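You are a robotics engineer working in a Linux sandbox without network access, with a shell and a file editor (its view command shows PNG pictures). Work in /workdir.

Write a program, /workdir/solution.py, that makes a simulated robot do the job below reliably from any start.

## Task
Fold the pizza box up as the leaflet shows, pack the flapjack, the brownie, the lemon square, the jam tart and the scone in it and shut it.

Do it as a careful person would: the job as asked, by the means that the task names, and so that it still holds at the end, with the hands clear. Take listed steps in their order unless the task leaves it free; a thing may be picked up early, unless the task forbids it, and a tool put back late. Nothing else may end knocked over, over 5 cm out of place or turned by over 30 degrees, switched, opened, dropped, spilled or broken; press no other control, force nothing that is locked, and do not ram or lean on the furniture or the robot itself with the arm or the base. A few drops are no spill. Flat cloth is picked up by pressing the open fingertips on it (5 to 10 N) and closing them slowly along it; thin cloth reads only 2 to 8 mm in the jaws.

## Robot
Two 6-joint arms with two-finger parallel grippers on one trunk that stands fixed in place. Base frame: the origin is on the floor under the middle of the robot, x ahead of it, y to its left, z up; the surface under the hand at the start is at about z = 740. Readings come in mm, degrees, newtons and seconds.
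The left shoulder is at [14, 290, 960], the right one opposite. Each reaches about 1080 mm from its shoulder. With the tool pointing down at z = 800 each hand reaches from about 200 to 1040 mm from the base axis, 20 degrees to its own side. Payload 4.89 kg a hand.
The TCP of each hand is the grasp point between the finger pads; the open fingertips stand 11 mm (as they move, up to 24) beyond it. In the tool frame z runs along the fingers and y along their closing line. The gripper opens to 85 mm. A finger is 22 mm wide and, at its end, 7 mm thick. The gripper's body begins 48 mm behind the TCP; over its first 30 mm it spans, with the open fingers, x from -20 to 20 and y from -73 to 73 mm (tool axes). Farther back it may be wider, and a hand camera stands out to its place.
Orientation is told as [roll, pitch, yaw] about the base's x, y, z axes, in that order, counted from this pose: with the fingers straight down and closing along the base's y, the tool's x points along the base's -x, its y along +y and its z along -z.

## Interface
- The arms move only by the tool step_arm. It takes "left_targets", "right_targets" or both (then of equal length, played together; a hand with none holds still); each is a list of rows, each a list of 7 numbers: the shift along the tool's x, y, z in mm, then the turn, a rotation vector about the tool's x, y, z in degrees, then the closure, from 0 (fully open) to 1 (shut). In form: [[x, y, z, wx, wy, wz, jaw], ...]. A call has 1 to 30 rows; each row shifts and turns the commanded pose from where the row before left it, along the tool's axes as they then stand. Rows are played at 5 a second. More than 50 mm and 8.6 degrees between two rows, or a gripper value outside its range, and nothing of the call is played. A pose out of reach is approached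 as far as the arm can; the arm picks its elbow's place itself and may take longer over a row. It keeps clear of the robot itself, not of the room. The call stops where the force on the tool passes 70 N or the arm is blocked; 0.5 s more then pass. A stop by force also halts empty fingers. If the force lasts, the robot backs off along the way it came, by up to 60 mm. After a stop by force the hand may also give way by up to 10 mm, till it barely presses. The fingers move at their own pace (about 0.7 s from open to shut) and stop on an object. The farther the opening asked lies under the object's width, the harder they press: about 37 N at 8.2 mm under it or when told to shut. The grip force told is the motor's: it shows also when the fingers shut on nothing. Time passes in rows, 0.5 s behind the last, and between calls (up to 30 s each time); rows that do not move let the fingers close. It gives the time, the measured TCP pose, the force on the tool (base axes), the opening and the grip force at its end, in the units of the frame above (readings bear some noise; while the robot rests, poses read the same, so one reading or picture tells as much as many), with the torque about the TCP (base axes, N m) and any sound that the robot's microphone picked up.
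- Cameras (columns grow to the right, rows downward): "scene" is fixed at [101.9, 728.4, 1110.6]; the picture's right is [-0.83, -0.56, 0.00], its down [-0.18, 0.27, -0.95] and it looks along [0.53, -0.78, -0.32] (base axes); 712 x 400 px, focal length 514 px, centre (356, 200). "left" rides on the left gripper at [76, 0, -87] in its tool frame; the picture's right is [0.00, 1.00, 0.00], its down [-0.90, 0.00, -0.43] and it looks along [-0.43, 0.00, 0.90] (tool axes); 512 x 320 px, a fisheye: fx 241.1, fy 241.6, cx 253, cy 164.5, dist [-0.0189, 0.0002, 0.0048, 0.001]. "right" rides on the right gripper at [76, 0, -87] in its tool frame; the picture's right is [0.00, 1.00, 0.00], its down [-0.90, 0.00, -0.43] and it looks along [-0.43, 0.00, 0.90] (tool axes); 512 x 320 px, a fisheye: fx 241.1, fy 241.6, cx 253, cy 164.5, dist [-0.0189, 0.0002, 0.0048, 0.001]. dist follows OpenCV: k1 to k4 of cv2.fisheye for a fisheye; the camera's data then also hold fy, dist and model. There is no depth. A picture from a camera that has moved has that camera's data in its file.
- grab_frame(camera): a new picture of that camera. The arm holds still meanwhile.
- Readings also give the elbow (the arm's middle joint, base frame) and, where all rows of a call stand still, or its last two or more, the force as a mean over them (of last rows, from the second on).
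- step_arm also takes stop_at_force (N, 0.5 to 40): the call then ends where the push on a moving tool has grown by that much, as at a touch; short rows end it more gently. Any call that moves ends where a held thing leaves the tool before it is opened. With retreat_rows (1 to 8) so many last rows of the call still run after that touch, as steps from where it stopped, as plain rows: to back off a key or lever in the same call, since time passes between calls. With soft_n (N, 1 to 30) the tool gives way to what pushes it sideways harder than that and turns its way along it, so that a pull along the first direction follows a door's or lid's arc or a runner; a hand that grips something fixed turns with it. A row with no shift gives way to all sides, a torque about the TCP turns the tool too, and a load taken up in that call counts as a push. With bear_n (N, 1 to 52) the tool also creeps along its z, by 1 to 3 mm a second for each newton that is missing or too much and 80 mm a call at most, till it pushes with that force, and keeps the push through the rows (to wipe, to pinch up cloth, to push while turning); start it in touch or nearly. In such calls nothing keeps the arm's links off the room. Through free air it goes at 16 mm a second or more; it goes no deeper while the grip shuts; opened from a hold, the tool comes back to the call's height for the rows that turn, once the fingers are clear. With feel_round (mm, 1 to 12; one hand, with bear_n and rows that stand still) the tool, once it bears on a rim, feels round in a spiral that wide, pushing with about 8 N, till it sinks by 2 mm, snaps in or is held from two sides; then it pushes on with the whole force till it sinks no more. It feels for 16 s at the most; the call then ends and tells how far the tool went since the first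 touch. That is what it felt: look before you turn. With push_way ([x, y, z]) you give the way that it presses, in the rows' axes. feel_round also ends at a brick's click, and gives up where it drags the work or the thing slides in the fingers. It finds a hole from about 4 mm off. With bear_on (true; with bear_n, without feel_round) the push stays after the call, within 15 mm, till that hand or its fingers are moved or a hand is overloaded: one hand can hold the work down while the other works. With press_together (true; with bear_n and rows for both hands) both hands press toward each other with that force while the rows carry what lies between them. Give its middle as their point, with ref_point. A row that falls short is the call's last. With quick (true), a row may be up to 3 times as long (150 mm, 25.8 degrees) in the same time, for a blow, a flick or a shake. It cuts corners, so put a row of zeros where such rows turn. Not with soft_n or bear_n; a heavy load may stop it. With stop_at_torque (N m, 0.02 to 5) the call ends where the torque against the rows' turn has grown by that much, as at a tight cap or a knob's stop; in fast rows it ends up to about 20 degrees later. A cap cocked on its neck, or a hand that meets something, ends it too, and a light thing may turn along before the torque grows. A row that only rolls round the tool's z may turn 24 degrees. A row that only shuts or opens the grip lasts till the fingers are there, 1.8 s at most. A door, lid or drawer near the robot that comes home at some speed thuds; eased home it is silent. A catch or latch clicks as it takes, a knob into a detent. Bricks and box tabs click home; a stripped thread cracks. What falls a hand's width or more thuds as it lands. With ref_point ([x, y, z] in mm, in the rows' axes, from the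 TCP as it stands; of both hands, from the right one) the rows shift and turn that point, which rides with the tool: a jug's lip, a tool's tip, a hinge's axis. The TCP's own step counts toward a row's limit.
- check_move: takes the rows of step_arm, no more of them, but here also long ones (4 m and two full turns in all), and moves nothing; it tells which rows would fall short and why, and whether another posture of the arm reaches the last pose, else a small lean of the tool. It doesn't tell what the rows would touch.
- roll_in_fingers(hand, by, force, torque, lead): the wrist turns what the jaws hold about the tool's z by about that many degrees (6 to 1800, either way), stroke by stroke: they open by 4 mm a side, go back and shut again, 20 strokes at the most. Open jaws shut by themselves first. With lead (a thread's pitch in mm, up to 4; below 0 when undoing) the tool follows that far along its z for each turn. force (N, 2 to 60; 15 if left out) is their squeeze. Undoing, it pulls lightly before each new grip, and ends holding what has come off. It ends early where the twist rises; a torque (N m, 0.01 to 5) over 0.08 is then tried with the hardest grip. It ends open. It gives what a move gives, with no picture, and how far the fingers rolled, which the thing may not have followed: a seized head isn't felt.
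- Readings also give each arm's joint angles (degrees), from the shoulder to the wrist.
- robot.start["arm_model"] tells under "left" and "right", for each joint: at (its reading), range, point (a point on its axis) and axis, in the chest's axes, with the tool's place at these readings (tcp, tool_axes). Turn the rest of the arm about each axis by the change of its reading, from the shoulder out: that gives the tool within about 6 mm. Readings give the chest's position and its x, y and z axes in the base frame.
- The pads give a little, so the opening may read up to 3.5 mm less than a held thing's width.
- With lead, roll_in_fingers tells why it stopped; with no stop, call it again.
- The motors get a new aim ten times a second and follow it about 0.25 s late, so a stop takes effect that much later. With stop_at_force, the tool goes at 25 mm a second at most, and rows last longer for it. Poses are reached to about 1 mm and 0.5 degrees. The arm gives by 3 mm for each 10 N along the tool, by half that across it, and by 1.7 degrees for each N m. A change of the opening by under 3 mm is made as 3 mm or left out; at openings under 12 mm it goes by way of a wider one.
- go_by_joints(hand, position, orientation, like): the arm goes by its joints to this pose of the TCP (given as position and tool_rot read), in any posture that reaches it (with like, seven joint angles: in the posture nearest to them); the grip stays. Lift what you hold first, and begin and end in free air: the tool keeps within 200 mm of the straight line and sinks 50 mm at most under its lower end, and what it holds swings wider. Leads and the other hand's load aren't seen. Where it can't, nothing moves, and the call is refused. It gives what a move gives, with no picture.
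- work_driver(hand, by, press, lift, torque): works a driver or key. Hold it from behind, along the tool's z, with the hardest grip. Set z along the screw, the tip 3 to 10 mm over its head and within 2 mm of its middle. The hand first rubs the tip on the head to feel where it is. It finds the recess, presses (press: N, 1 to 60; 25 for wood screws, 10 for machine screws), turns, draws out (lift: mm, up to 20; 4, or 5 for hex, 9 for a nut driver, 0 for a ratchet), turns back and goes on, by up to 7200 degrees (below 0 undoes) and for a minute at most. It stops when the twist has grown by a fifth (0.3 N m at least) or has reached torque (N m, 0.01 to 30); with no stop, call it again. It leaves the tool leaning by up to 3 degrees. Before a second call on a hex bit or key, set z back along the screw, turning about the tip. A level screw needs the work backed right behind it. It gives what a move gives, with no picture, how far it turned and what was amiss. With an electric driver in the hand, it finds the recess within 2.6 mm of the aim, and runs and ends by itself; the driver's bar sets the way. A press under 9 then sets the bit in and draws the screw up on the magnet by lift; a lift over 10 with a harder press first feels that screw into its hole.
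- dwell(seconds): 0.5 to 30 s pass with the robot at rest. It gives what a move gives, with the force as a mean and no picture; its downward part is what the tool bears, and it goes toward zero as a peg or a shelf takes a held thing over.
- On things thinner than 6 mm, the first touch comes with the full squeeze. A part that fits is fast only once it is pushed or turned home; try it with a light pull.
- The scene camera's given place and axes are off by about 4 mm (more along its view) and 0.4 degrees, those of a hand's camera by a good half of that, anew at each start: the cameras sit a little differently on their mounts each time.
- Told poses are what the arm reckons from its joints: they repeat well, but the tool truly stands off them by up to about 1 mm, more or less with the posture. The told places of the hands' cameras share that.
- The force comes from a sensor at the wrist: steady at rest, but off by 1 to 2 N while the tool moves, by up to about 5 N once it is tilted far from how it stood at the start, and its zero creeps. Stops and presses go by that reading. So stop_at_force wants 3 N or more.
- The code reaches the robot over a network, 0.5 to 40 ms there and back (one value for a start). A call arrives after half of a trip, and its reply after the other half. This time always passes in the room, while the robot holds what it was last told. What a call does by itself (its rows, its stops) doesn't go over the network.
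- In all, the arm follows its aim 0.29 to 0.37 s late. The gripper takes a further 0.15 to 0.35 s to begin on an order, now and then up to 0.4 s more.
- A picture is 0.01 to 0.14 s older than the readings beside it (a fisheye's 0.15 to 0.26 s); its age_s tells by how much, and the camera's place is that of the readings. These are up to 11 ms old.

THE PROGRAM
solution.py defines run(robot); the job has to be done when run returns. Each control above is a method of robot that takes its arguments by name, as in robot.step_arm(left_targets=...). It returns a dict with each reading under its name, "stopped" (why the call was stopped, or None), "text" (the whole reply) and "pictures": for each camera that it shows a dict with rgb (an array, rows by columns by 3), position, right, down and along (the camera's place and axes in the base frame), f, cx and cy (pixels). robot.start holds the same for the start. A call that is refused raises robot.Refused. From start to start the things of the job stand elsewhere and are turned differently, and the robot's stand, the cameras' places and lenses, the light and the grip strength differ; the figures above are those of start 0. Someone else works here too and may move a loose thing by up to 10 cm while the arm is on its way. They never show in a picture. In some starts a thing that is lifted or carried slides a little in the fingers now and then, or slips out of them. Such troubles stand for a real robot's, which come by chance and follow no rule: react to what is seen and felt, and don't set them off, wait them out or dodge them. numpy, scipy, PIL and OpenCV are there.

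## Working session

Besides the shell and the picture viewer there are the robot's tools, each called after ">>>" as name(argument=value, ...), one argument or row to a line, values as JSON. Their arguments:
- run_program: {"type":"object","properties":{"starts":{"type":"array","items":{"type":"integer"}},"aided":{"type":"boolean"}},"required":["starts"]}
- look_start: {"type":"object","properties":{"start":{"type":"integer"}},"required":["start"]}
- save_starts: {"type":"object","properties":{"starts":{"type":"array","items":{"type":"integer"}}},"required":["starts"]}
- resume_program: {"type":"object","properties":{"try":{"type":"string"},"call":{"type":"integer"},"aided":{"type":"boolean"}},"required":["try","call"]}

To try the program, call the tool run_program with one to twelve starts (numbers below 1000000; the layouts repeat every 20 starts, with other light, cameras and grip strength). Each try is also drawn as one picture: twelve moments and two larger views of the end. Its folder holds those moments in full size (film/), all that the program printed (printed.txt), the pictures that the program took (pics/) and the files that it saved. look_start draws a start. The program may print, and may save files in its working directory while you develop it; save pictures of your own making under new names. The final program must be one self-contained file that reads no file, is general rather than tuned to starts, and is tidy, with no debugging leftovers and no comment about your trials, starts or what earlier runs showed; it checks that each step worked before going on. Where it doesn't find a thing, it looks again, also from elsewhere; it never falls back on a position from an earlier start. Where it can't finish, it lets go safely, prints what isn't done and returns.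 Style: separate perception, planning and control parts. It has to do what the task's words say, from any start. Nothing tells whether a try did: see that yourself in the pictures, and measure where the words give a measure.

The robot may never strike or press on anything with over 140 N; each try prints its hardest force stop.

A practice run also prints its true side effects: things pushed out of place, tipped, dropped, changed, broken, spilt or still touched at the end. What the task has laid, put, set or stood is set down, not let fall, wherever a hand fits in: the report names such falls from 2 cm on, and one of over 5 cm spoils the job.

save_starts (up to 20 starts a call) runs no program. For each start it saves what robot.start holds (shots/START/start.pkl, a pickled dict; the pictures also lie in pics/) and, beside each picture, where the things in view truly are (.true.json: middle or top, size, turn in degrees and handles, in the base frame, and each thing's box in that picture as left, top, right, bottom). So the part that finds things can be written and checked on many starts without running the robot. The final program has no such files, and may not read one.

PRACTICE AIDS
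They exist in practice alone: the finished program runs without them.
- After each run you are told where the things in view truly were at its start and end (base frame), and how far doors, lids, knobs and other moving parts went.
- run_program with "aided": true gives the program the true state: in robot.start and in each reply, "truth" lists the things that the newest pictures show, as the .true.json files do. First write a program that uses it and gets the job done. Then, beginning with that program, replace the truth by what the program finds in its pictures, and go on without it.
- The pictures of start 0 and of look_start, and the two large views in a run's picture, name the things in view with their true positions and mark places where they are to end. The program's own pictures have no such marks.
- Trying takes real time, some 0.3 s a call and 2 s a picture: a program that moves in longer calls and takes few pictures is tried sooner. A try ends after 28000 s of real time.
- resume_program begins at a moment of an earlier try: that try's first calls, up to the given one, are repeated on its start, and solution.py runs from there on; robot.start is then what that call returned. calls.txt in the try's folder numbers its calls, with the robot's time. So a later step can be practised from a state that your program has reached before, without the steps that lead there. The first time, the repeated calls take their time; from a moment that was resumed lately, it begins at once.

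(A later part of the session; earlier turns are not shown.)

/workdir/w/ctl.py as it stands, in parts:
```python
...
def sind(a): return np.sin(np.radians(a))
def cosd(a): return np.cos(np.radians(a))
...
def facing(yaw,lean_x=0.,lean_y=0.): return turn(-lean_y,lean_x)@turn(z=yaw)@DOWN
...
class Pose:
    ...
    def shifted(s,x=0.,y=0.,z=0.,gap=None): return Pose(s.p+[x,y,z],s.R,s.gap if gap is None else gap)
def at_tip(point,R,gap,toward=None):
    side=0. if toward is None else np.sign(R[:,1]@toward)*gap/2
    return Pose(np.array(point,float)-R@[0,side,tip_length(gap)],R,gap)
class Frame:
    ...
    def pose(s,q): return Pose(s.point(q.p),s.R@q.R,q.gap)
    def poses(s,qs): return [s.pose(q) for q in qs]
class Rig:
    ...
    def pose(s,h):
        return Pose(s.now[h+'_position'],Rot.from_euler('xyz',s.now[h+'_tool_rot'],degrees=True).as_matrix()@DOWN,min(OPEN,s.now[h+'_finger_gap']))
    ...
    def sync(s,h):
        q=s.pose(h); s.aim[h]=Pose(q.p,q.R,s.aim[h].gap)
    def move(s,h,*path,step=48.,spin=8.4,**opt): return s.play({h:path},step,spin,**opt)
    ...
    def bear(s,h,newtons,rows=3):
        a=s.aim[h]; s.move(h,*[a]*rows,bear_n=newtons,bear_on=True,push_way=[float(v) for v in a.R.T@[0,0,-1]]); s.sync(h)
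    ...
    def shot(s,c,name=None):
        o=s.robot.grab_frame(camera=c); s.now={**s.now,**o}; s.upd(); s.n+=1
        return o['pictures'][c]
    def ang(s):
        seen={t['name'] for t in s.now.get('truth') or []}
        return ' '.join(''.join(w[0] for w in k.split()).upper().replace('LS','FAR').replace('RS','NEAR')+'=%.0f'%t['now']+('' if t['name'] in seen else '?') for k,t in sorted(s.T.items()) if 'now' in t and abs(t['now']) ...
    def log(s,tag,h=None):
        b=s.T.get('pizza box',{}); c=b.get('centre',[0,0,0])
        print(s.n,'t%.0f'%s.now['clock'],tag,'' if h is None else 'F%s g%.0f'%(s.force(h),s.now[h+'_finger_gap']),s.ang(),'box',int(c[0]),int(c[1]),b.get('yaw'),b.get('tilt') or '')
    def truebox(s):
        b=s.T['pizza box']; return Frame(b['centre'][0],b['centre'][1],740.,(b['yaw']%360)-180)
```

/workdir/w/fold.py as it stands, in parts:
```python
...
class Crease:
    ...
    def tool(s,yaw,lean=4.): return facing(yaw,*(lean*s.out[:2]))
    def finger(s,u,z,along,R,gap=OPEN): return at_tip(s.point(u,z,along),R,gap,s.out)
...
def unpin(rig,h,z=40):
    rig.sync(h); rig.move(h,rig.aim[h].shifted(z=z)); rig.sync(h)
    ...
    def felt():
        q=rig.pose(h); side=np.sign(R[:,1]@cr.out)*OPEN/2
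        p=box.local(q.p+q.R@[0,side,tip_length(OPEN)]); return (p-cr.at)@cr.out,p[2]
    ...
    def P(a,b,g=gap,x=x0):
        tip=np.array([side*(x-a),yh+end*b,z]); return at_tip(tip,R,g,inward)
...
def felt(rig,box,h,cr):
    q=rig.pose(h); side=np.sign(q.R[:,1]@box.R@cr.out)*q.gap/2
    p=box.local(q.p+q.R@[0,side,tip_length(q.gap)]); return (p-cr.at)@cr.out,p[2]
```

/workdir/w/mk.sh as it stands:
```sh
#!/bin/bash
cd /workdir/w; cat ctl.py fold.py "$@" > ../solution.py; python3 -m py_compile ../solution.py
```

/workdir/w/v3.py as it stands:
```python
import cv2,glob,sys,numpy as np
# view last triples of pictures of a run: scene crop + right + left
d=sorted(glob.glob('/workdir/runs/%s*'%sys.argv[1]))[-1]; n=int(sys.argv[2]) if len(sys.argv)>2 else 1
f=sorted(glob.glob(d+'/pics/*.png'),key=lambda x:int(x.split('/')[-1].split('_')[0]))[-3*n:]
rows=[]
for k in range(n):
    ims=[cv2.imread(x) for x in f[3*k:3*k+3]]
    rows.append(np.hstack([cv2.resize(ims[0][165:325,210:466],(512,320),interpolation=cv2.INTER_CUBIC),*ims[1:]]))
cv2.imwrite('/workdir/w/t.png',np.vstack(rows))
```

```bash
cd /workdir; cut -c1-70 runs/038_start14/printed.txt | head -24; grep -o "lid flap.\{0,200\}" runs/038_start14/*.txt | head -3; python3 w/v3.py 038 1; ls runs/038_start14/film; tail -14 runs/038_start14/calls.txt
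```

```text
== near wing
4 t197 pin F[-7.8 -3.8 44. ] g0 FW=90? IW=102? LBE=92 FAR=91 RBE=95 RF
7 t202 in u=38.6 z=-0.9 F[-18.8   0.2   7.6] g86 FW=90? IW=102? LBE=92
8 t204 up u=37.4 z=1.8 F[-15.2   0.3  -0.2] g86 FW=90? IW=102? LBE=92 
9 t205 pry u=35.4 z=7.8 F[-19.6  -0.9  -0.8] g86 FW=90? IW=102? LBE=92
10 t206 pry u=30.2 z=19.8 F[-19.3  -3.2   5.4] g86 FW=90? IW=102? LBE=
11 t208 rest  FW=90? IW=102? LBE=92 FAR=91 RBE=95 RFE=90? RLW=10 NEAR=
12 t211 sweep F[-5.5  0.4 -0.2] g85 FW=90? IW=102? LBE=92 FAR=91 RBE=9
13 t213 sweep -26.9 15.3 F[-2.9  0.8  4. ] g85 FW=90? IW=102? LBE=92 F
14 t215 peak -30.1 5.5 F[-2.6 -0.2  8.1] g86 FW=90? IW=102? LBE=92 FAR
15 t217 rest  FW=90? IW=102? LBE=92 FAR=91 RBE=95 RFE=90? RLW=93 NEAR=
== far wing
20 t225 pin F[-6.4  0.5 37.7] g0 FW=90? IW=102? LBE=92 FAR=91? RBE=95 
23 t229 in u=38.8 z=-0.3 F[15.9  1.9  0. ] g86 FW=90? IW=102? LBE=92 F
24 t231 up u=38.2 z=4.5 F[14.6  0.7 -1.3] g86 FW=90? IW=102? LBE=92 LL
25 t232 pry u=36.1 z=12.7 F[18.5  3.2  1.4] g86 FW=90? IW=102? LBE=92 
26 t234 pry u=30.3 z=23.6 F[15.1  0.5  4.5] g86 FW=90? IW=102? LBE=92 
27 t235 rest  FW=90? IW=102? LBE=92 LLW=14 FAR=91? RBE=95 RFE=90? RLW=
28 t238 sweep F[ 4.6 -0.3  2.8] g86 FW=90? IW=102? LBE=92 LLW=96 FAR=9
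29 t240 sweep -25.7 17.4 F[1.  1.5 5.8] g86 FW=90? IW=102? LBE=92 LLW=
30 t242 peak -29.0 4.9 F[0.6 0.9 4.9] g86 FW=90? IW=102? LBE=92 LLW=17
31 t244 rest  FW=90? IW=102? LBE=92 LLW=92 FAR=91? RBE=95 RFE=90? RLW=
== flap
35 t251 pin F[-7.6  0.1 37.8] g0 FW=90? IW=102? LBE=92 LLW=92 FAR=91 R
00_162s.png
01_170s.png
02_181s.png
03_191s.png
04_202s.png
05_213s.png
06_225s.png
07_238s.png
08_251s.png
09_264s.png
10_271s.png
11_271s.png
158 251.9 s step_arm
159 253.5 s step_arm
160 255.3 s step_arm
161 256.8 s step_arm
162 258.2 s step_arm
163 259.8 s step_arm
164 261.0 s step_arm
165 264.4 s step_arm
166 266.4 s step_arm
167 268.6 s step_arm
168 271.3 s step_arm
169 271.3 s grab_frame
170 271.3 s grab_frame
171 271.3 s grab_frame
```

View /workdir/w/t.png

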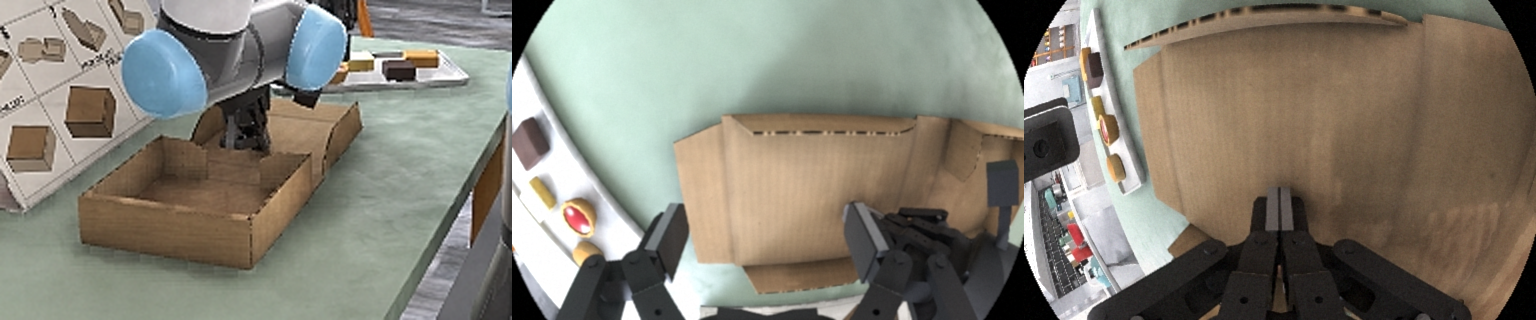

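```bash
cd /workdir
python3 - <<'E'
s=open('/workdir/w/ctl.py').read()
a=s.index("    def ang(s):"); b=s.index("    def log(")
s=s[:a]+'''    def ang(s):
        seen={t['name'] for t in s.now.get('truth') or []}; out=[]; old=s.__dict__.setdefault('old',{})
        for k,t in sorted(s.T.items()):
            if 'now' in t and abs(t['now']-old.get(k,0))>.9:
                old[k]=t['now']; out.append(''.join(w[0] for w in k.split()).upper().replace('LS','FAR').replace('RS','NEAR')+'=%.0f'%t['now'])
        return ' '.join(out)
'''+s[b:]
open('/workdir/w/ctl.py','w').write(s)
E
cat > w/e7.py <<'E'
def stage(t): print('==',t)
def run(robot):
    rig=Rig(robot)
    try: work(rig)
    except Trouble as e: print('TROUBLE',e); rig.log('end')
def work(rig):
    box=rig.truebox(); rig.aim['right'].gap=OPEN; rig.aim['left'].gap=0; h='right'
    cr=Crease((0,-313),-Y,41.5); R=cr.tool(0); r=30
    A=lambda a: box.pose(cr.finger(r*cosd(a)+1.4*sind(a),r*sind(a)+1.4-1.4*cosd(a),np.interp(a,[50,95],[10,-48]),R))
    rig.move(h,*[A(a) for a in range(45,100,8)]); rig.log('sweep',h)
    rig.move(h,*[A(a) for a in range(100,181,8)],*[A(180)]*5); rig.log('peak',h)
    rig.move(h,*[A(a) for a in (160,140,120,100)],A(80).shifted(z=8)); rig.log('rest',h)
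    stage('lid')
    unpin(rig,'left',70); box=rig.truebox(); LH=facing(0,0,45)
    q=box.pose(at_tip([0,87,52],LH,0)); rig.move('left',q.shifted(z=30),q.shifted(z=8),q.shifted(z=2),q.shifted(z=-3)); rig.bear('left',20); rig.log('hold','left')
    e=lambda a: np.array([-cosd(a),sind(a)])
    def G(a,gap):
        y,z=np.array([-91.5,1.4])+221.5*e(a)+8*e(a+90)
        return box.pose(at_tip([0,y,z],facing(0,0,.6*a),gap))
    rig.move(h,G(0,40).shifted(z=40),G(0,40),G(0,0),G(0,0),G(0,0)); rig.log('grip',h)
    rig.move(h,*[G(a,0) for a in range(5,46,5)]); rig.log('lift',h)
    def F(a,down=18):
        y,z=np.array([-91.5,1.4])+222*e(a)
        return box.pose(at_tip([0,y-1.4,z-down],facing(0),OPEN,-Y))
    rig.move(h,G(45,30).shifted(y=10),G(45,30).shifted(y=10),F(47),F(47)); rig.log('hook',h)
    rig.move(h,*[F(a) for a in range(50,76,5)]); rig.log('push',h)
    rig.move(h,*[F(a) for a in range(80,101,5)],*[F(100)]*5); rig.log('up',h)
    rig.shot('scene'); rig.shot('right'); rig.shot('left'); rig.log('seen')
    rig.move(h,*[F(a) for a in range(90,29,-10)],F(30).shifted(z=120)); rig.log('rest',h)
    rig.shot('scene'); rig.shot('right'); rig.shot('left'); rig.log('seen')
E
w/mk.sh e7.py; cd w; python3 fake.py 14 9 0
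```

```text
time 26
start | 
lid | 
```

>>> resume_program(
  try="038_start14",
  call=163,
  aided=true,
)

```text
start 14: the program ran to its end; ended at 285 s after 18 calls; force stops 0; side effects: bake box roll is still touched; picture: runs/039_start14/film.png
truly, at the start (base frame, mm): pizza box middle [445.0, 200.0, 741.0], turned -180.0 degrees; flapjack middle [381.0, -394.0, 753.0], turned 111.0 degrees; pizza box inside top [445.0, 198.0, 743.0], turned -180.0 degrees; brownie middle [395.0, -324.0, 754.0], turned 117.0 degrees; lemon square middle [463.0, -345.0, 754.0], turned 123.0 degrees; jam tart middle [478.0, -276.0, 753.0], turned 129.0 degrees; scone middle [546.0, -296.0, 754.0], turned 135.0 degrees; box leaflet middle [730.0, 49.0, 873.0], turned -89.0 degrees; pizza box left back ear middle [555.0, 85.0, 741.0], turned to 0.0 degrees (shut 90.0, open 0.0); pizza box left side middle [556.0, 200.0, 741.0], turned to 0.0 degrees (shut 90.0, open 0.0); pizza box back wall middle [445.0, 84.0, 741.0], turned to -0.0 degrees (shut 90.0, open 0.0); pizza box left lid wing middle [546.0, -30.0, 741.0], turned to 0.0 degrees (shut 90.0, open 0.0); cake tray middle [450.0, -322.0, 746.0], turned -59.0 degrees; pizza box lid middle [445.0, -26.0, 741.0], turned to 0.0 degrees (shut 90.0, open 0.0); pizza box left front ear middle [555.0, 317.0, 741.0], turned to -0.0 degrees (shut 90.0, open 0.0); pizza box right back ear middle [335.0, 85.0, 741.0], turned to 0.0 degrees (shut 90.0, open 0.0)
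truly, at the end (base frame, mm): pizza box middle [455.0, 203.0, 742.0], turned -178.0 degrees; flapjack middle [381.0, -394.0, 753.0], turned 111.0 degrees; pizza box inside top [455.0, 201.0, 743.0], turned -178.0 degrees; brownie middle [395.0, -324.0, 754.0], turned 117.0 degrees; lemon square middle [463.0, -345.0, 754.0], turned 123.0 degrees; jam tart middle [478.0, -276.0, 753.0], turned 129.0 degrees; scone middle [546.0, -296.0, 754.0], turned 135.0 degrees; pizza box wall top middle [452.0, 291.0, 790.0], turned to 77.3 degrees (shut 90.0, open 0.0); pizza box front wall middle [452.0, 295.0, 766.0], turned to 89.6 degrees (shut 90.0, open 0.0); pizza box inner wall middle [452.0, 287.0, 767.0], turned to 101.7 degrees (shut 90.0, open 0.0); pizza box right front ear middle [395.0, 289.0, 765.0], turned to 89.6 degrees (shut 90.0, open 0.0); pizza box right side middle [369.0, 200.0, 766.0], turned to 90.3 degrees (shut 90.0, open 0.0); pizza box left side middle [541.0, 206.0, 766.0], turned to 90.6 degrees (shut 90.0, open 0.0); pizza box right back ear middle [398.0, 115.0, 765.0], turned to 94.8 degrees (shut 90.0, open 0.0); pizza box left back ear middle [517.0, 118.0, 765.0], turned to 92.1 degrees (shut 90.0, open 0.0); pizza box right lid wing middle [382.0, -29.0, 760.0], turned to 92.9 degrees (shut 90.0, open 0.0)
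truly, parts that move: pizza box left back ear turns from 90 (shut) to 0 (open) degrees: 0 at the start, 0 to 92.2 on the way, 92.1 at the end; pizza box left side turns from 90 (shut) to 0 (open) degrees: 0 at the start, 0 to 90.6 on the way, 90.6 at the end; pizza box back wall turns from 90 (shut) to 0 (open) degrees: -0 at the start, -0.5 to -0 on the way, -0.2 at the end; pizza box left lid wing turns from 90 (shut) to 0 (open) degrees: 0 at the start, 0 to 172 on the way, 91.9 at the end; pizza box lid turns from 90 (shut) to 0 (open) degrees: 0 at the start, 0 to 0.1 on the way, 0 at the end; pizza box left front ear turns from 90 (shut) to 0 (open) degrees: -0 at the start, -0 to -0 on the way, -0 at the end; pizza box right back ear turns from 90 (shut) to 0 (open) degrees: 0 at the start, 0 to 94.9 on the way, 94.8 at the end; pizza box inner wall turns from 90 (shut) to 0 (open) degrees: 101.1 at the start, 101.1 to 101.7 on the way, 101.7 at the end
1 t262 sweep F[ 0.1  0.5 -0.2] g85 LBE=92 LLW=92 FAR=91 LF=28 RBE=95 RLW=93 NEAR=90 box 454 202 -178.0 
2 t266 peak F[ 0.3 -0.   3.3] g85 IW=102 box 454 202 -178.0 
3 t267 rest F[-0.1  0.6 -0.8] g85  box 454 202 -178.0 
== lid
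6 t272 hold F[-4.  -3.1 18.1] g0 FW=90 RFE=90 WT=77 box 454 202 -178.0 
7 t274 grip F[0.  0.1 0. ] g0  box 454 202 -178.0 
8 t276 lift F[-0.6 -1.7  1.6] g0  box 455 202 -178.0 
9 t278 hook F[ 0.6  0.3 -0.2] g85  box 455 203 -178.0 
10 t280 push F[-0.1 -0.2  0. ] g85  box 455 203 -178.0 
11 t283 up F[ 0.4 -0.4 -0. ] g85  box 455 203 -178.0 
14 t283 seen   box 455 203 -178.0 
15 t285 rest F[-0.2 -0.1 -0.5] g85  box 455 203 -178.0 
18 t285 seen   box 455 203 -178.0
```

```bash
cd /workdir; ls runs/039_start14/film runs/039_start14/pics; python3 w/v3.py 039 2
```

```text
runs/039_start14/film:
00_187s.png
01_197s.png
02_208s.png
03_221s.png
04_234s.png
05_248s.png
06_248s.png
07_262s.png
08_276s.png
09_283s.png
10_285s.png
11_285s.png

runs/039_start14/pics:
222_scene.json
222_scene.png
223_right.json
223_right.png
224_left.json
224_left.png
226_scene.json
226_scene.png
227_right.json
227_right.png
228_left.json
228_left.png
```

View /workdir/runs/039_start14/film.png

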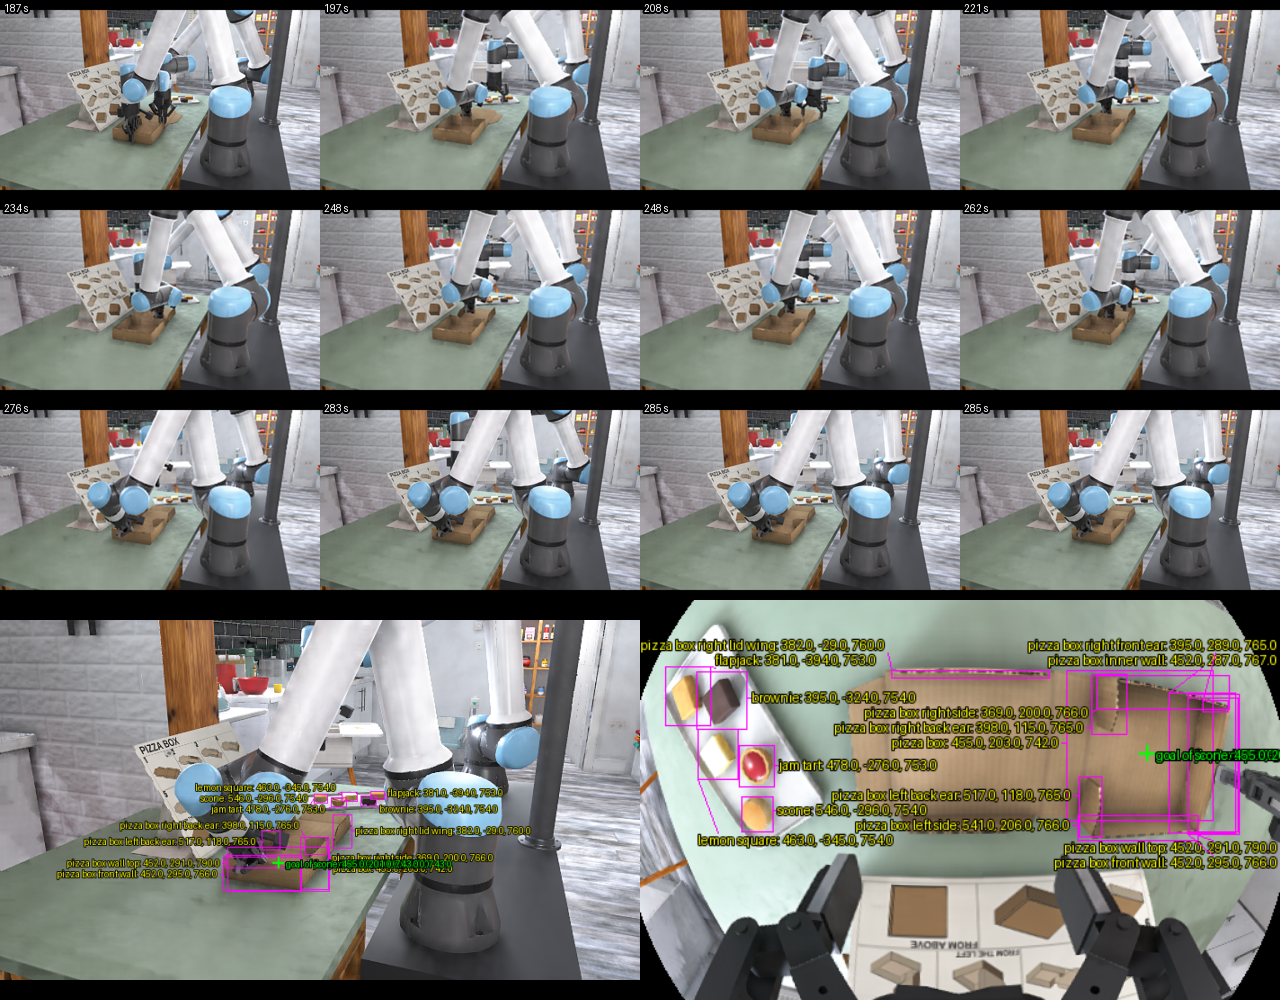

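```bash
cd /workdir; python3 - <<'E'
import json,glob
seen=set()
for f in glob.glob('shots/*/pics/*.true.json'):
    for t in json.load(open(f))['things']:
        if t['name'] not in seen and ('lid' in t['name'] or 'wall' in t['name']): seen.add(t['name']); print(f.split('/')[1],{k:v for k,v in t.items() if k not in('box',)})
E
cat > w/e8.py <<'E'
def stage(t): print('==',t)
def run(robot):
    rig=Rig(robot)
    try: work(rig)
    except Trouble as e: print('TROUBLE',e); rig.log('end')
def work(rig):
    box=rig.truebox(); rig.aim['right'].gap=OPEN; rig.aim['left'].gap=0; h='right'
    cr=Crease((0,-313),-Y,41.5); R=cr.tool(0); r=30
    rig.aim[h]=box.pose(cr.finger(32*cosd(40),32*sind(40),10,R))
    A=lambda a: box.pose(cr.finger(r*cosd(a)+1.4*sind(a),r*sind(a)+1.4-1.4*cosd(a),np.interp(a,[50,95],[10,-48]),R))
    for a in range(45,100,8): rig.move(h,A(a)); rig.log('a%d %.1f %.1f'%(a,*felt(rig,box,h,cr)),h)
    rig.shot('scene'); rig.shot('right'); rig.shot('left'); rig.log('seen')
E
w/mk.sh e8.py
```

```text
3 {'name': 'pizza box left lid wing', 'centre': [546.0, 70.0, 741.0], 'handles': [[559.0, 59.0, 741.0]], 'moves': 'turns', 'axis': [0.0, -1.0, 0.0], 'pivot': [527.0, 73.0, 741.0], 'now': 0.0, 'shut_open': [90.0, 0.0]}
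3 {'name': 'pizza box back wall', 'centre': [445.0, 184.0, 741.0], 'moves': 'turns', 'axis': [-1.0, 0.0, 0.0], 'pivot': [445.0, 208.0, 741.0], 'now': -0.0, 'shut_open': [90.0, 0.0]}
3 {'name': 'pizza box lid', 'centre': [445.0, 73.0, 741.0], 'moves': 'turns', 'axis': [-1.0, 0.0, 0.0], 'pivot': [445.0, 160.0, 741.0], 'now': 0.0, 'shut_open': [90.0, 0.0]}
3 {'name': 'pizza box lid flap', 'centre': [445.0, -33.0, 741.0], 'handles': [[445.0, -45.0, 741.0]], 'moves': 'turns', 'axis': [-1.0, 0.0, 0.0], 'pivot': [445.0, -13.0, 741.0], 'now': 0.0, 'shut_open': [90.0, 0.0]}
3 {'name': 'pizza box right lid wing', 'centre': [344.0, 70.0, 741.0], 'handles': [[331.0, 59.0, 741.0]], 'moves': 'turns', 'axis': [0.0, 1.0, 0.0], 'pivot': [363.0, 73.0, 741.0], 'now': 0.0, 'shut_open': [90.0, 0.0]}
5 {'name': 'pizza box front wall', 'centre': [495.0, 416.0, 741.0], 'moves': 'turns', 'axis': [1.0, 0.0, 0.0], 'pivot': [495.0, 391.0, 741.0], 'now': -0.0, 'shut_open': [90.0, 0.0]}
5 {'name': 'pizza box wall top', 'centre': [495.0, 443.0, 741.0], 'moves': 'turns', 'axis': [1.0, 0.0, 0.0], 'pivot': [495.0, 439.0, 741.0], 'now': -0.0, 'shut_open': [90.0, 0.0]}
2 {'name': 'pizza box inner wall', 'centre': [495.0, 470.0, 741.0], 'handles': [[495.0, 485.0, 741.0]], 'moves': 'turns', 'axis': [1.0, 0.0, 0.0], 'pivot': [495.0, 446.0, 741.0], 'now': 0.0, 'shut_open': [90.0, 0.0]}
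```

>>> resume_program(
  try="038_start14",
  call=163,
  aided=true,
)

```text
start 14: the program ran to its end; ended at 266 s after 10 calls; force stops 0; side effects: bake box lid is still touched; picture: runs/040_start14/film.png
truly, at the start (base frame, mm): pizza box middle [445.0, 200.0, 741.0], turned -180.0 degrees; flapjack middle [381.0, -394.0, 753.0], turned 111.0 degrees; pizza box inside top [445.0, 198.0, 743.0], turned -180.0 degrees; brownie middle [395.0, -324.0, 754.0], turned 117.0 degrees; lemon square middle [463.0, -345.0, 754.0], turned 123.0 degrees; jam tart middle [478.0, -276.0, 753.0], turned 129.0 degrees; scone middle [546.0, -296.0, 754.0], turned 135.0 degrees; box leaflet middle [730.0, 49.0, 873.0], turned -89.0 degrees; pizza box left back ear middle [555.0, 85.0, 741.0], turned to 0.0 degrees (shut 90.0, open 0.0); pizza box left side middle [556.0, 200.0, 741.0], turned to 0.0 degrees (shut 90.0, open 0.0); pizza box back wall middle [445.0, 84.0, 741.0], turned to -0.0 degrees (shut 90.0, open 0.0); pizza box left lid wing middle [546.0, -30.0, 741.0], turned to 0.0 degrees (shut 90.0, open 0.0); cake tray middle [450.0, -322.0, 746.0], turned -59.0 degrees; pizza box lid middle [445.0, -26.0, 741.0], turned to 0.0 degrees (shut 90.0, open 0.0); pizza box left front ear middle [555.0, 317.0, 741.0], turned to -0.0 degrees (shut 90.0, open 0.0); pizza box right back ear middle [335.0, 85.0, 741.0], turned to 0.0 degrees (shut 90.0, open 0.0)
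truly, at the end (base frame, mm): pizza box middle [454.0, 202.0, 742.0], turned -178.0 degrees; flapjack middle [381.0, -394.0, 753.0], turned 111.0 degrees; pizza box inside top [454.0, 200.0, 743.0], turned -178.0 degrees; brownie middle [395.0, -324.0, 754.0], turned 117.0 degrees; lemon square middle [463.0, -345.0, 754.0], turned 123.0 degrees; jam tart middle [478.0, -276.0, 753.0], turned 129.0 degrees; scone middle [546.0, -296.0, 754.0], turned 135.0 degrees; pizza box lid middle [462.0, -25.0, 741.0], turned to 0.1 degrees (shut 90.0, open 0.0); pizza box right lid wing middle [381.0, -30.0, 760.0], turned to 92.9 degrees (shut 90.0, open 0.0); pizza box back wall middle [458.0, 86.0, 741.0], turned to -0.1 degrees (shut 90.0, open 0.0); pizza box lid flap middle [465.0, -129.0, 748.0], turned to 20.8 degrees (shut 90.0, open 0.0); pizza box left lid wing middle [543.0, -25.0, 760.0], turned to 91.9 degrees (shut 90.0, open 0.0); pizza box left back ear middle [516.0, 116.0, 765.0], turned to 92.1 degrees (shut 90.0, open 0.0); pizza box right back ear middle [398.0, 114.0, 765.0], turned to 94.8 degrees (shut 90.0, open 0.0); pizza box left side middle [540.0, 205.0, 766.0], turned to 90.6 degrees (shut 90.0, open 0.0); pizza box right side middle [368.0, 199.0, 766.0], turned to 90.3 degrees (shut 90.0, open 0.0)
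truly, parts that move: pizza box left back ear turns from 90 (shut) to 0 (open) degrees: 0 at the start, 0 to 92.1 on the way, 92.1 at the end; pizza box left side turns from 90 (shut) to 0 (open) degrees: 0 at the start, 0 to 90.6 on the way, 90.6 at the end; pizza box back wall turns from 90 (shut) to 0 (open) degrees: -0 at the start, -0.1 to -0 on the way, -0.1 at the end; pizza box left lid wing turns from 90 (shut) to 0 (open) degrees: 0 at the start, 0 to 91.9 on the way, 91.9 at the end; pizza box lid turns from 90 (shut) to 0 (open) degrees: 0 at the start, 0 to 0.1 on the way, 0.1 at the end; pizza box left front ear turns from 90 (shut) to 0 (open) degrees: -0 at the start, -0 to -0 on the way, -0 at the end; pizza box right back ear turns from 90 (shut) to 0 (open) degrees: 0 at the start, 0 to 94.8 on the way, 94.8 at the end; pizza box lid flap turns from 90 (shut) to 0 (open) degrees: 37 at the start, 20.8 to 48.4 on the way, 20.8 at the end
1 t261 a45 28.8 25.2 F[  0.1 -18.3  10.4] g86 LBE=92 LLW=92 FAR=91 LF=41 RBE=95 RLW=93 NEAR=90 box 454 202 -178.0 
2 t261 a53 25.4 28.8 F[  7.3 -14.6  10.6] g86 LF=48 box 454 202 -178.0 
3 t262 a61 16.5 25.3 F[-0.2  0.2 -0.2] g85 LF=21 box 454 202 -178.0 
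4 t263 a69 13.7 27.6 F[ 0.2  0.1 -0.1] g85  box 454 202 -178.0 
5 t264 a77 8.9 29.5 F[ 0.5  0.7 -0.1] g85  box 454 202 -178.0 
6 t265 a85 5.0 30.2 F[-0.1 -0.1 -0.5] g85  box 454 202 -178.0 
7 t266 a93 0.8 30.5 F[-0.1  0.4 -0.3] g85  box 454 202 -178.0 
10 t266 seen   box 454 202 -178.0
```

```bash
cd /workdir
cat >> w/fold.py <<'E'
def swing_path(cr,along0,along1,R,peak,start=12.):
    L=cr.width; r=.72*L; out=[]
    for a in np.linspace(start,peak,int((peak-start)/8)+2):
        if a<90: u,z=L*cosd(a)+1.4*sind(a)-np.interp(a,[start,45,70],[6,4,0]),np.clip(L*sind(a)-9,1,r)
        else: u,z=r*cosd(a)+1.4*sind(a),max(3,r*sind(a)+1.4-1.4*cosd(a))
        out.append(cr.finger(u,z,np.interp(a,[55,100],[along0,along1]),R))
    return out
E
python3 - <<'E'
s=open('/workdir/w/e7.py').read()
a=s.index("    A=lambda a:"); b=s.index("    stage('lid')")
s=s[:a]+'''    P=box.poses(swing_path(cr,10,-48,R,180))
    rig.move(h,box.pose(cr.finger(45,1,10,R)),P[0],P[0]); rig.log('in %.1f %.1f'%felt(rig,box,h,cr),h)
    rig.move(h,*P[:5]); rig.log('sweep %.1f %.1f'%felt(rig,box,h,cr),h)
    rig.move(h,*P[5:12]); rig.log('sweep %.1f %.1f'%felt(rig,box,h,cr),h)
    rig.move(h,*P[12:],*[P[-1]]*5); rig.log('peak',h)
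    rig.move(h,*P[::-2][1:6],P[10].shifted(z=20)); rig.log('rest',h)
    if rig.T['lid flap']['now']<60: return
'''+s[b:]
open('/workdir/w/e7.py','w').write(s)
E
w/mk.sh e7.py
```

```text
(no output)
```

>>> resume_program(
  try="038_start14",
  call=164,
  aided=true,
)

```text
start 14: the program ran to its end; ended at 290 s after 20 calls; force stops 0; side effects: bake box roll is still touched; picture: runs/041_start14/film.png
truly, at the start (base frame, mm): pizza box middle [445.0, 200.0, 741.0], turned -180.0 degrees; flapjack middle [381.0, -394.0, 753.0], turned 111.0 degrees; pizza box inside top [445.0, 198.0, 743.0], turned -180.0 degrees; brownie middle [395.0, -324.0, 754.0], turned 117.0 degrees; lemon square middle [463.0, -345.0, 754.0], turned 123.0 degrees; jam tart middle [478.0, -276.0, 753.0], turned 129.0 degrees; scone middle [546.0, -296.0, 754.0], turned 135.0 degrees; box leaflet middle [730.0, 49.0, 873.0], turned -89.0 degrees; pizza box left back ear middle [555.0, 85.0, 741.0], turned to 0.0 degrees (shut 90.0, open 0.0); pizza box left side middle [556.0, 200.0, 741.0], turned to 0.0 degrees (shut 90.0, open 0.0); pizza box back wall middle [445.0, 84.0, 741.0], turned to -0.0 degrees (shut 90.0, open 0.0); pizza box left lid wing middle [546.0, -30.0, 741.0], turned to 0.0 degrees (shut 90.0, open 0.0); cake tray middle [450.0, -322.0, 746.0], turned -59.0 degrees; pizza box lid middle [445.0, -26.0, 741.0], turned to 0.0 degrees (shut 90.0, open 0.0); pizza box left front ear middle [555.0, 317.0, 741.0], turned to -0.0 degrees (shut 90.0, open 0.0); pizza box right back ear middle [335.0, 85.0, 741.0], turned to 0.0 degrees (shut 90.0, open 0.0)
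truly, at the end (base frame, mm): pizza box middle [454.0, 202.0, 742.0], turned -178.0 degrees; flapjack middle [381.0, -394.0, 753.0], turned 111.0 degrees; pizza box inside top [454.0, 200.0, 743.0], turned -178.0 degrees; brownie middle [395.0, -324.0, 754.0], turned 117.0 degrees; lemon square middle [463.0, -345.0, 754.0], turned 123.0 degrees; jam tart middle [478.0, -276.0, 753.0], turned 129.0 degrees; scone middle [546.0, -296.0, 754.0], turned 135.0 degrees; pizza box wall top middle [452.0, 291.0, 790.0], turned to 77.2 degrees (shut 90.0, open 0.0); pizza box front wall middle [452.0, 294.0, 766.0], turned to 89.6 degrees (shut 90.0, open 0.0); pizza box inner wall middle [452.0, 287.0, 767.0], turned to 101.7 degrees (shut 90.0, open 0.0); pizza box right front ear middle [395.0, 289.0, 765.0], turned to 89.6 degrees (shut 90.0, open 0.0); pizza box left side middle [541.0, 205.0, 766.0], turned to 90.6 degrees (shut 90.0, open 0.0); pizza box right side middle [368.0, 200.0, 766.0], turned to 90.3 degrees (shut 90.0, open 0.0); pizza box lid flap middle [463.0, -109.0, 790.0], turned to 81.3 degrees (shut 90.0, open 0.0); pizza box right back ear middle [397.0, 114.0, 765.0], turned to 94.8 degrees (shut 90.0, open 0.0); pizza box left back ear middle [516.0, 117.0, 765.0], turned to 92.1 degrees (shut 90.0, open 0.0)
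truly, parts that move: pizza box left back ear turns from 90 (shut) to 0 (open) degrees: 0 at the start, 0 to 92.1 on the way, 92.1 at the end; pizza box left side turns from 90 (shut) to 0 (open) degrees: 0 at the start, 0 to 90.6 on the way, 90.6 at the end; pizza box back wall turns from 90 (shut) to 0 (open) degrees: -0 at the start, -0.3 to 4.4 on the way, 4.4 at the end; pizza box left lid wing turns from 90 (shut) to 0 (open) degrees: 0 at the start, 0 to 91.9 on the way, 91.9 at the end; pizza box lid turns from 90 (shut) to 0 (open) degrees: 0 at the start, 0 to 15.9 on the way, 3.9 at the end; pizza box left front ear turns from 90 (shut) to 0 (open) degrees: -0 at the start, -0 to -0 on the way, -0 at the end; pizza box right back ear turns from 90 (shut) to 0 (open) degrees: 0 at the start, 0 to 94.8 on the way, 94.8 at the end; pizza box lid flap turns from 90 (shut) to 0 (open) degrees: 37 at the start, 13.2 to 172 on the way, 81.3 at the end
1 t262 in 37.8 1.6 F[ 0.4 -9.2  1.1] g86 LBE=92 LLW=92 FAR=91 LF=13 RBE=95 RLW=93 NEAR=90 box 454 202 -178.0 
2 t264 sweep 29.5 19.2 F[ 0.2 -5.7 -0.1] g86 LF=42 box 454 202 -178.0 
3 t266 sweep -0.7 31.5 F[ 1.9 -2.7 -0.5] g85 LF=93 box 454 202 -178.0 
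4 t270 peak F[-0.6 -0.5  4.9] g86 LF=172 box 454 202 -178.0 
5 t271 rest F[ 0.   0.6 -0.3] g85 LF=93 box 454 202 -178.0 
== lid
8 t276 hold F[-3.5 -2.7 18. ] g0 FW=90 WT=77 box 454 202 -178.0 
9 t279 grip F[-0.4  3.2  0.4] g3 LF=90 box 454 202 -178.0 
10 t281 lift F[ 3.3 -4.   2.2] g3 L=16 LF=69 box 454 202 -178.0 1
11 t283 hook F[-0.2 -0.1  0.1] g85 BW=4 L=4 LF=81 box 454 202 -178.0 
12 t285 push F[ 0.  -0.3 -0.3] g85  box 454 202 -178.0 
13 t288 up F[0.2 0.2 0.2] g85  box 454 202 -178.0 
16 t288 seen  IW=102 box 454 202 -178.0 
17 t290 rest F[ 0.3 -0.3 -0.4] g85  box 454 202 -178.0 
20 t290 seen  RFE=90 box 454 202 -178.0
```

```bash
cd /workdir
cat > w/e9.py <<'E'
def stage(t): print('==',t)
def run(robot):
    rig=Rig(robot)
    try: work(rig)
    except Trouble as e: print('TROUBLE',e); rig.log('end')
def work(rig):
    box=rig.truebox(); rig.aim['right'].gap=OPEN; rig.aim['left'].gap=0; h='right'
    stage('lid')
    e=lambda a: np.array([-cosd(a),sind(a)])
    def G(a,gap,up=0):
        y,z=np.array([-91.5,1.4])+(221.5-min(a,20)/13)*e(a)+(12+up)*e(1.1*a+93)
        return box.pose(at_tip([0,y,z],facing(0,0,3+1.1*a+min(a,15)/5),gap))
    rig.move(h,G(0,40,40),G(0,40),G(0,0),G(0,0),G(0,0)); rig.log('grip',h)
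    rig.move(h,*[G(a,0) for a in range(5,56,5)],G(55,0),G(55,0)); rig.log('lift',h)
    rig.move(h,*[G(a,0) for a in range(50,14,-7)],*[G(15,40)]*3,G(15,40,50)); rig.shot('scene'); rig.log('rest',h)
    RH=facing(0,0,-40)
    T=lambda y,z: box.pose(at_tip([0,y,z],RH,0))
    F=lambda a: T(*(np.array([-91.5,1.4])+203*e(a)))
    rig.move(h,T(-340,140),T(-340,25),F(7)); rig.log('under',h)
    rig.move(h,*[F(a) for a in range(14,71,8)]); rig.log('push',h)
    rig.move(h,*[F(a) for a in range(78,103,8)],*[F(102)]*8); rig.log('up',h)
    rig.shot('scene'); rig.shot('right'); rig.shot('left'); rig.log('seen')
    rig.move(h,*[F(a) for a in range(90,19,-10)]); rig.log('rest',h)
    rig.shot('scene'); rig.shot('right'); rig.shot('left'); rig.log('seen')
    rig.move(h,*[F(a) for a in range(30,91,10)])
    O=lambda a,r=152: T(*(np.array([-91.5,49.9])+r*e(a)+8*e(a-90)))
    for b in (110,130,150): rig.move(h,O(b-10),O(b)); rig.log('over %d'%b,h)
    rig.shot('scene'); rig.shot('right'); rig.shot('left'); rig.log('seen')
E
w/mk.sh e9.py; cd w; python3 fake.py
```

```text
time 23
lid | ik -670 right s18 | radius -137 right s1 | elbow -18 right s1 | table -157 w3 s1 | arms -74 body/w2 s17
```

>>> resume_program(
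  try="041_start14",
  call=172,
  aided=true,
)

```text
start 14: the program ran to its end; ended at 302 s after 21 calls; force stops 0; side effects: bake box roll is still touched; bake box lid is still touched; picture: runs/042_start14/film.png
truly, at the start (base frame, mm): pizza box middle [445.0, 200.0, 741.0], turned -180.0 degrees; flapjack middle [381.0, -394.0, 753.0], turned 111.0 degrees; pizza box inside top [445.0, 198.0, 743.0], turned -180.0 degrees; brownie middle [395.0, -324.0, 754.0], turned 117.0 degrees; lemon square middle [463.0, -345.0, 754.0], turned 123.0 degrees; jam tart middle [478.0, -276.0, 753.0], turned 129.0 degrees; scone middle [546.0, -296.0, 754.0], turned 135.0 degrees; box leaflet middle [730.0, 49.0, 873.0], turned -89.0 degrees; pizza box left back ear middle [555.0, 85.0, 741.0], turned to 0.0 degrees (shut 90.0, open 0.0); pizza box left side middle [556.0, 200.0, 741.0], turned to 0.0 degrees (shut 90.0, open 0.0); pizza box back wall middle [445.0, 84.0, 741.0], turned to -0.0 degrees (shut 90.0, open 0.0); pizza box left lid wing middle [546.0, -30.0, 741.0], turned to 0.0 degrees (shut 90.0, open 0.0); cake tray middle [450.0, -322.0, 746.0], turned -59.0 degrees; pizza box lid middle [445.0, -26.0, 741.0], turned to 0.0 degrees (shut 90.0, open 0.0); pizza box left front ear middle [555.0, 317.0, 741.0], turned to -0.0 degrees (shut 90.0, open 0.0); pizza box right back ear middle [335.0, 85.0, 741.0], turned to 0.0 degrees (shut 90.0, open 0.0)
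truly, at the end (base frame, mm): pizza box middle [455.0, 203.0, 742.0], turned -178.0 degrees; flapjack middle [381.0, -394.0, 753.0], turned 111.0 degrees; pizza box inside top [455.0, 201.0, 743.0], turned -178.0 degrees; brownie middle [395.0, -324.0, 754.0], turned 117.0 degrees; lemon square middle [463.0, -345.0, 754.0], turned 123.0 degrees; jam tart middle [478.0, -276.0, 753.0], turned 129.0 degrees; scone middle [546.0, -296.0, 754.0], turned 135.0 degrees; pizza box wall top middle [452.0, 291.0, 790.0], turned to 77.1 degrees (shut 90.0, open 0.0); pizza box front wall middle [452.0, 295.0, 766.0], turned to 89.6 degrees (shut 90.0, open 0.0); pizza box inner wall middle [452.0, 288.0, 767.0], turned to 101.8 degrees (shut 90.0, open 0.0); pizza box lid flap middle [453.0, 267.0, 867.0], turned to 92.9 degrees (shut 90.0, open 0.0); pizza box lid middle [456.0, 185.0, 837.0], turned to 56.4 degrees (shut 90.0, open 0.0); pizza box right lid wing middle [374.0, 195.0, 823.0], turned to 92.8 degrees (shut 90.0, open 0.0); pizza box left lid wing middle [536.0, 200.0, 823.0], turned to 91.9 degrees (shut 90.0, open 0.0); pizza box left side middle [541.0, 206.0, 766.0], turned to 90.5 degrees (shut 90.0, open 0.0); pizza box right side middle [369.0, 200.0, 766.0], turned to 90.3 degrees (shut 90.0, open 0.0)
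truly, parts that move: pizza box left back ear turns from 90 (shut) to 0 (open) degrees: 0 at the start, 0 to 92.1 on the way, 92 at the end; pizza box left side turns from 90 (shut) to 0 (open) degrees: 0 at the start, 0 to 90.6 on the way, 90.5 at the end; pizza box back wall turns from 90 (shut) to 0 (open) degrees: -0 at the start, -0.3 to 90.6 on the way, 90.6 at the end; pizza box left lid wing turns from 90 (shut) to 0 (open) degrees: 0 at the start, 0 to 91.9 on the way, 91.9 at the end; pizza box lid turns from 90 (shut) to 0 (open) degrees: 0 at the start, 0 to 56.4 on the way, 56.4 at the end; pizza box left front ear turns from 90 (shut) to 0 (open) degrees: -0 at the start, -0 to -0 on the way, -0 at the end; pizza box right back ear turns from 90 (shut) to 0 (open) degrees: 0 at the start, 0 to 94.8 on the way, 94.7 at the end; pizza box lid flap turns from 90 (shut) to 0 (open) degrees: 37 at the start, 13.2 to 172 on the way, 92.9 at the end
== lid
1 t279 grip F[0.1 0.6 0.8] g3 FW=90 LLW=92 FAR=91 LF=93 RBE=95 RLW=93 NEAR=90 WT=77 box 454 202 -178.0 
2 t283 lift F[ 0.6 -6.4  4.5] g3 BW=41 L=17 LF=98 box 455 202 -178.0 1
4 t286 rest F[-0.6 -1.4  1.3] g40 LBE=92 L=3 LF=93 box 455 203 -178.0 
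5 t289 under F[ 1.5  1.2 -2.2] g0 BW=13 box 455 203 -178.0 
6 t292 push F[ 2.1  1.4 -2.5] g0 BW=58 FW=90 L=14 box 455 203 -178.0 2
7 t295 up F[ 1.6  1.2 -2.3] g0 BW=91 box 455 203 -178.0 2
10 t295 seen  IW=102 box 455 203 -178.0 2
11 t297 rest F[ 1.2  1.9 -2.2] g0 FW=90 L=4 box 455 203 -178.0 
14 t297 seen  BW=34 box 455 203 -178.0 
16 t300 over 110 F[ 1.7  1.3 -2.2] g0 BW=91 L=17 box 455 203 -178.0 
17 t301 over 130 F[ 1.7  0.6 -1.7] g0 L=36 box 455 203 -178.0 
18 t302 over 150 F[ 1.3  0.9 -1.7] g0 L=56 box 455 203 -178.0 
21 t302 seen   box 455 203 -178.0
```

```bash
cd /workdir
cat > w/e10.py <<'E'
def stage(t): print('==',t)
def run(robot):
    rig=Rig(robot)
    try: work(rig)
    except Trouble as e: print('TROUBLE',e); rig.log('end')
def work(rig):
    box=rig.truebox(); rig.aim['right'].gap=0; rig.aim['left'].gap=0; h='right'
    e=lambda a: np.array([-cosd(a),sind(a)])
    RH=facing(0,0,-40)
    T=lambda y,z: box.pose(at_tip([0,y,z],RH,0))
    O=lambda a,r=152,up=8: T(*(np.array([-91.5,49.9])+r*e(a)+up*e(a-90)))
    rig.sync('left'); rig.move('left',rig.aim['left'].shifted(y=5,z=15),rig.aim['left'].shifted(y=50,z=30)); rig.log('free',h)
    for b,r,up in ((157,146,7),(163,138,6),(168,132,6),(173,132,6),(177,138,6),(181,146,6),(184,150,6),(187,150,6)):
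        rig.move(h,O(b,r,up),O(b,r,up)); rig.shot('left') if b in(163,168) else 0; rig.log('over %d'%b,h)
    rig.shot('scene'); rig.shot('right'); rig.shot('left'); rig.log('seen')
    for b in (180,176,170,160,150): rig.move(h,O(b),O(b)); rig.log('back %d'%b,h)
    rig.shot('scene'); rig.shot('right'); rig.shot('left'); rig.log('seen')
E
w/mk.sh e10.py
```

```text
(no output)
```

>>> resume_program(
  try="042_start14",
  call=190,
  aided=true,
)

```text
start 14: the program ran to its end; ended at 310 s after 10 calls; force stops 1, the hardest at 76 N; side effects: bake box lid is still touched; picture: runs/043_start14/film.png
truly, at the start (base frame, mm): pizza box middle [445.0, 200.0, 741.0], turned -180.0 degrees; flapjack middle [381.0, -394.0, 753.0], turned 111.0 degrees; pizza box inside top [445.0, 198.0, 743.0], turned -180.0 degrees; brownie middle [395.0, -324.0, 754.0], turned 117.0 degrees; lemon square middle [463.0, -345.0, 754.0], turned 123.0 degrees; jam tart middle [478.0, -276.0, 753.0], turned 129.0 degrees; scone middle [546.0, -296.0, 754.0], turned 135.0 degrees; box leaflet middle [730.0, 49.0, 873.0], turned -89.0 degrees; pizza box left back ear middle [555.0, 85.0, 741.0], turned to 0.0 degrees (shut 90.0, open 0.0); pizza box left side middle [556.0, 200.0, 741.0], turned to 0.0 degrees (shut 90.0, open 0.0); pizza box back wall middle [445.0, 84.0, 741.0], turned to -0.0 degrees (shut 90.0, open 0.0); pizza box left lid wing middle [546.0, -30.0, 741.0], turned to 0.0 degrees (shut 90.0, open 0.0); cake tray middle [450.0, -322.0, 746.0], turned -59.0 degrees; pizza box lid middle [445.0, -26.0, 741.0], turned to 0.0 degrees (shut 90.0, open 0.0); pizza box left front ear middle [555.0, 317.0, 741.0], turned to -0.0 degrees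 (shut 90.0, open 0.0); pizza box right back ear middle [335.0, 85.0, 741.0], turned to 0.0 degrees (shut 90.0, open 0.0)
truly, at the end (base frame, mm): pizza box middle [459.0, 219.0, 741.0], turned -178.0 degrees; flapjack middle [381.0, -394.0, 753.0], turned 111.0 degrees; brownie middle [395.0, -324.0, 754.0], turned 117.0 degrees; lemon square middle [463.0, -345.0, 754.0], turned 123.0 degrees; jam tart middle [478.0, -276.0, 753.0], turned 129.0 degrees; scone middle [546.0, -296.0, 754.0], turned 135.0 degrees; pizza box lid middle [459.0, 213.0, 810.0], turned to 75.8 degrees (shut 90.0, open 0.0); pizza box lid flap middle [455.0, 300.0, 810.0], turned to 93.3 degrees (shut 90.0, open 0.0); pizza box wall top middle [455.0, 308.0, 789.0], turned to 93.6 degrees (shut 90.0, open 0.0); pizza box front wall middle [455.0, 311.0, 766.0], turned to 89.4 degrees (shut 90.0, open 0.0); pizza box right lid wing middle [378.0, 217.0, 792.0], turned to 92.8 degrees (shut 90.0, open 0.0); pizza box right side middle [372.0, 216.0, 766.0], turned to 90.1 degrees (shut 90.0, open 0.0); pizza box back wall middle [462.0, 128.0, 766.0], turned to 90.8 degrees (shut 90.0, open 0.0); pizza box right back ear middle [402.0, 133.0, 765.0], turned to 99.0 degrees (shut 90.0, open 0.0); box leaflet middle [730.0, 49.0, 873.0], turned -89.0 degrees
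truly, parts that move: pizza box left back ear turns from 90 (shut) to 0 (open) degrees: 0 at the start, 0 to 0 on the way, 0 at the end; pizza box left side turns from 90 (shut) to 0 (open) degrees: 0 at the start, 0 to 90.6 on the way, 90.4 at the end; pizza box back wall turns from 90 (shut) to 0 (open) degrees: -0 at the start, -0 to 90.8 on the way, 90.8 at the end; pizza box left lid wing turns from 90 (shut) to 0 (open) degrees: 0 at the start, 0 to 91.9 on the way, 91.9 at the end; pizza box lid turns from 90 (shut) to 0 (open) degrees: 0 at the start, 0 to 75.8 on the way, 75.8 at the end; pizza box left front ear turns from 90 (shut) to 0 (open) degrees: -0 at the start, -0 to 90 on the way, 89.6 at the end; pizza box right back ear turns from 90 (shut) to 0 (open) degrees: 0 at the start, 0 to 99 on the way, 99 at the end; pizza box wall top turns from 90 (shut) to 0 (open) degrees: 77.3 at the start, 77.1 to 95.1 on the way, 93.6 at the end
1 t303 free F[ 1.1  1.6 -1.6] g0 FW=90 IW=102 LFE=90 LLW=92 FAR=90 L=56 LF=93 RLW=93 NEAR=90 WT=77 box 455 204 -178.0 
2 t304 over 157 F[ 1.7  1.8 -1.4] g0 L=64 box 455 204 -178.0 
4 t305 over 163 F[ 1.   2.3 -1.3] g0 L=71 box 455 204 -178.0 
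6 t306 over 168 F[1.1 2.5 0.4] g0 L=76 box 455 204 -178.0 
7 t307 over 173 F[-2.6 -3.8 20.8] g0  box 455 205 -178.0 
8 t308 over 177 F[-0.1 -6.4 38. ] g0 IW=100 WT=80 box 457 212 -178.0 
9 t309 over 181 F[  0.1 -13.8  53.1] g0 IW=85 WT=95 box 458 218 -178.0 
  NOTE 10 ['stopped in row 2 (right hand): the force on the tool passed its limit at 76 N (the readings are from after the stop); the commanded pose is now the measured one']
TROUBLE stop
10 t310 end  WT=94 box 459 219 -178.0
```

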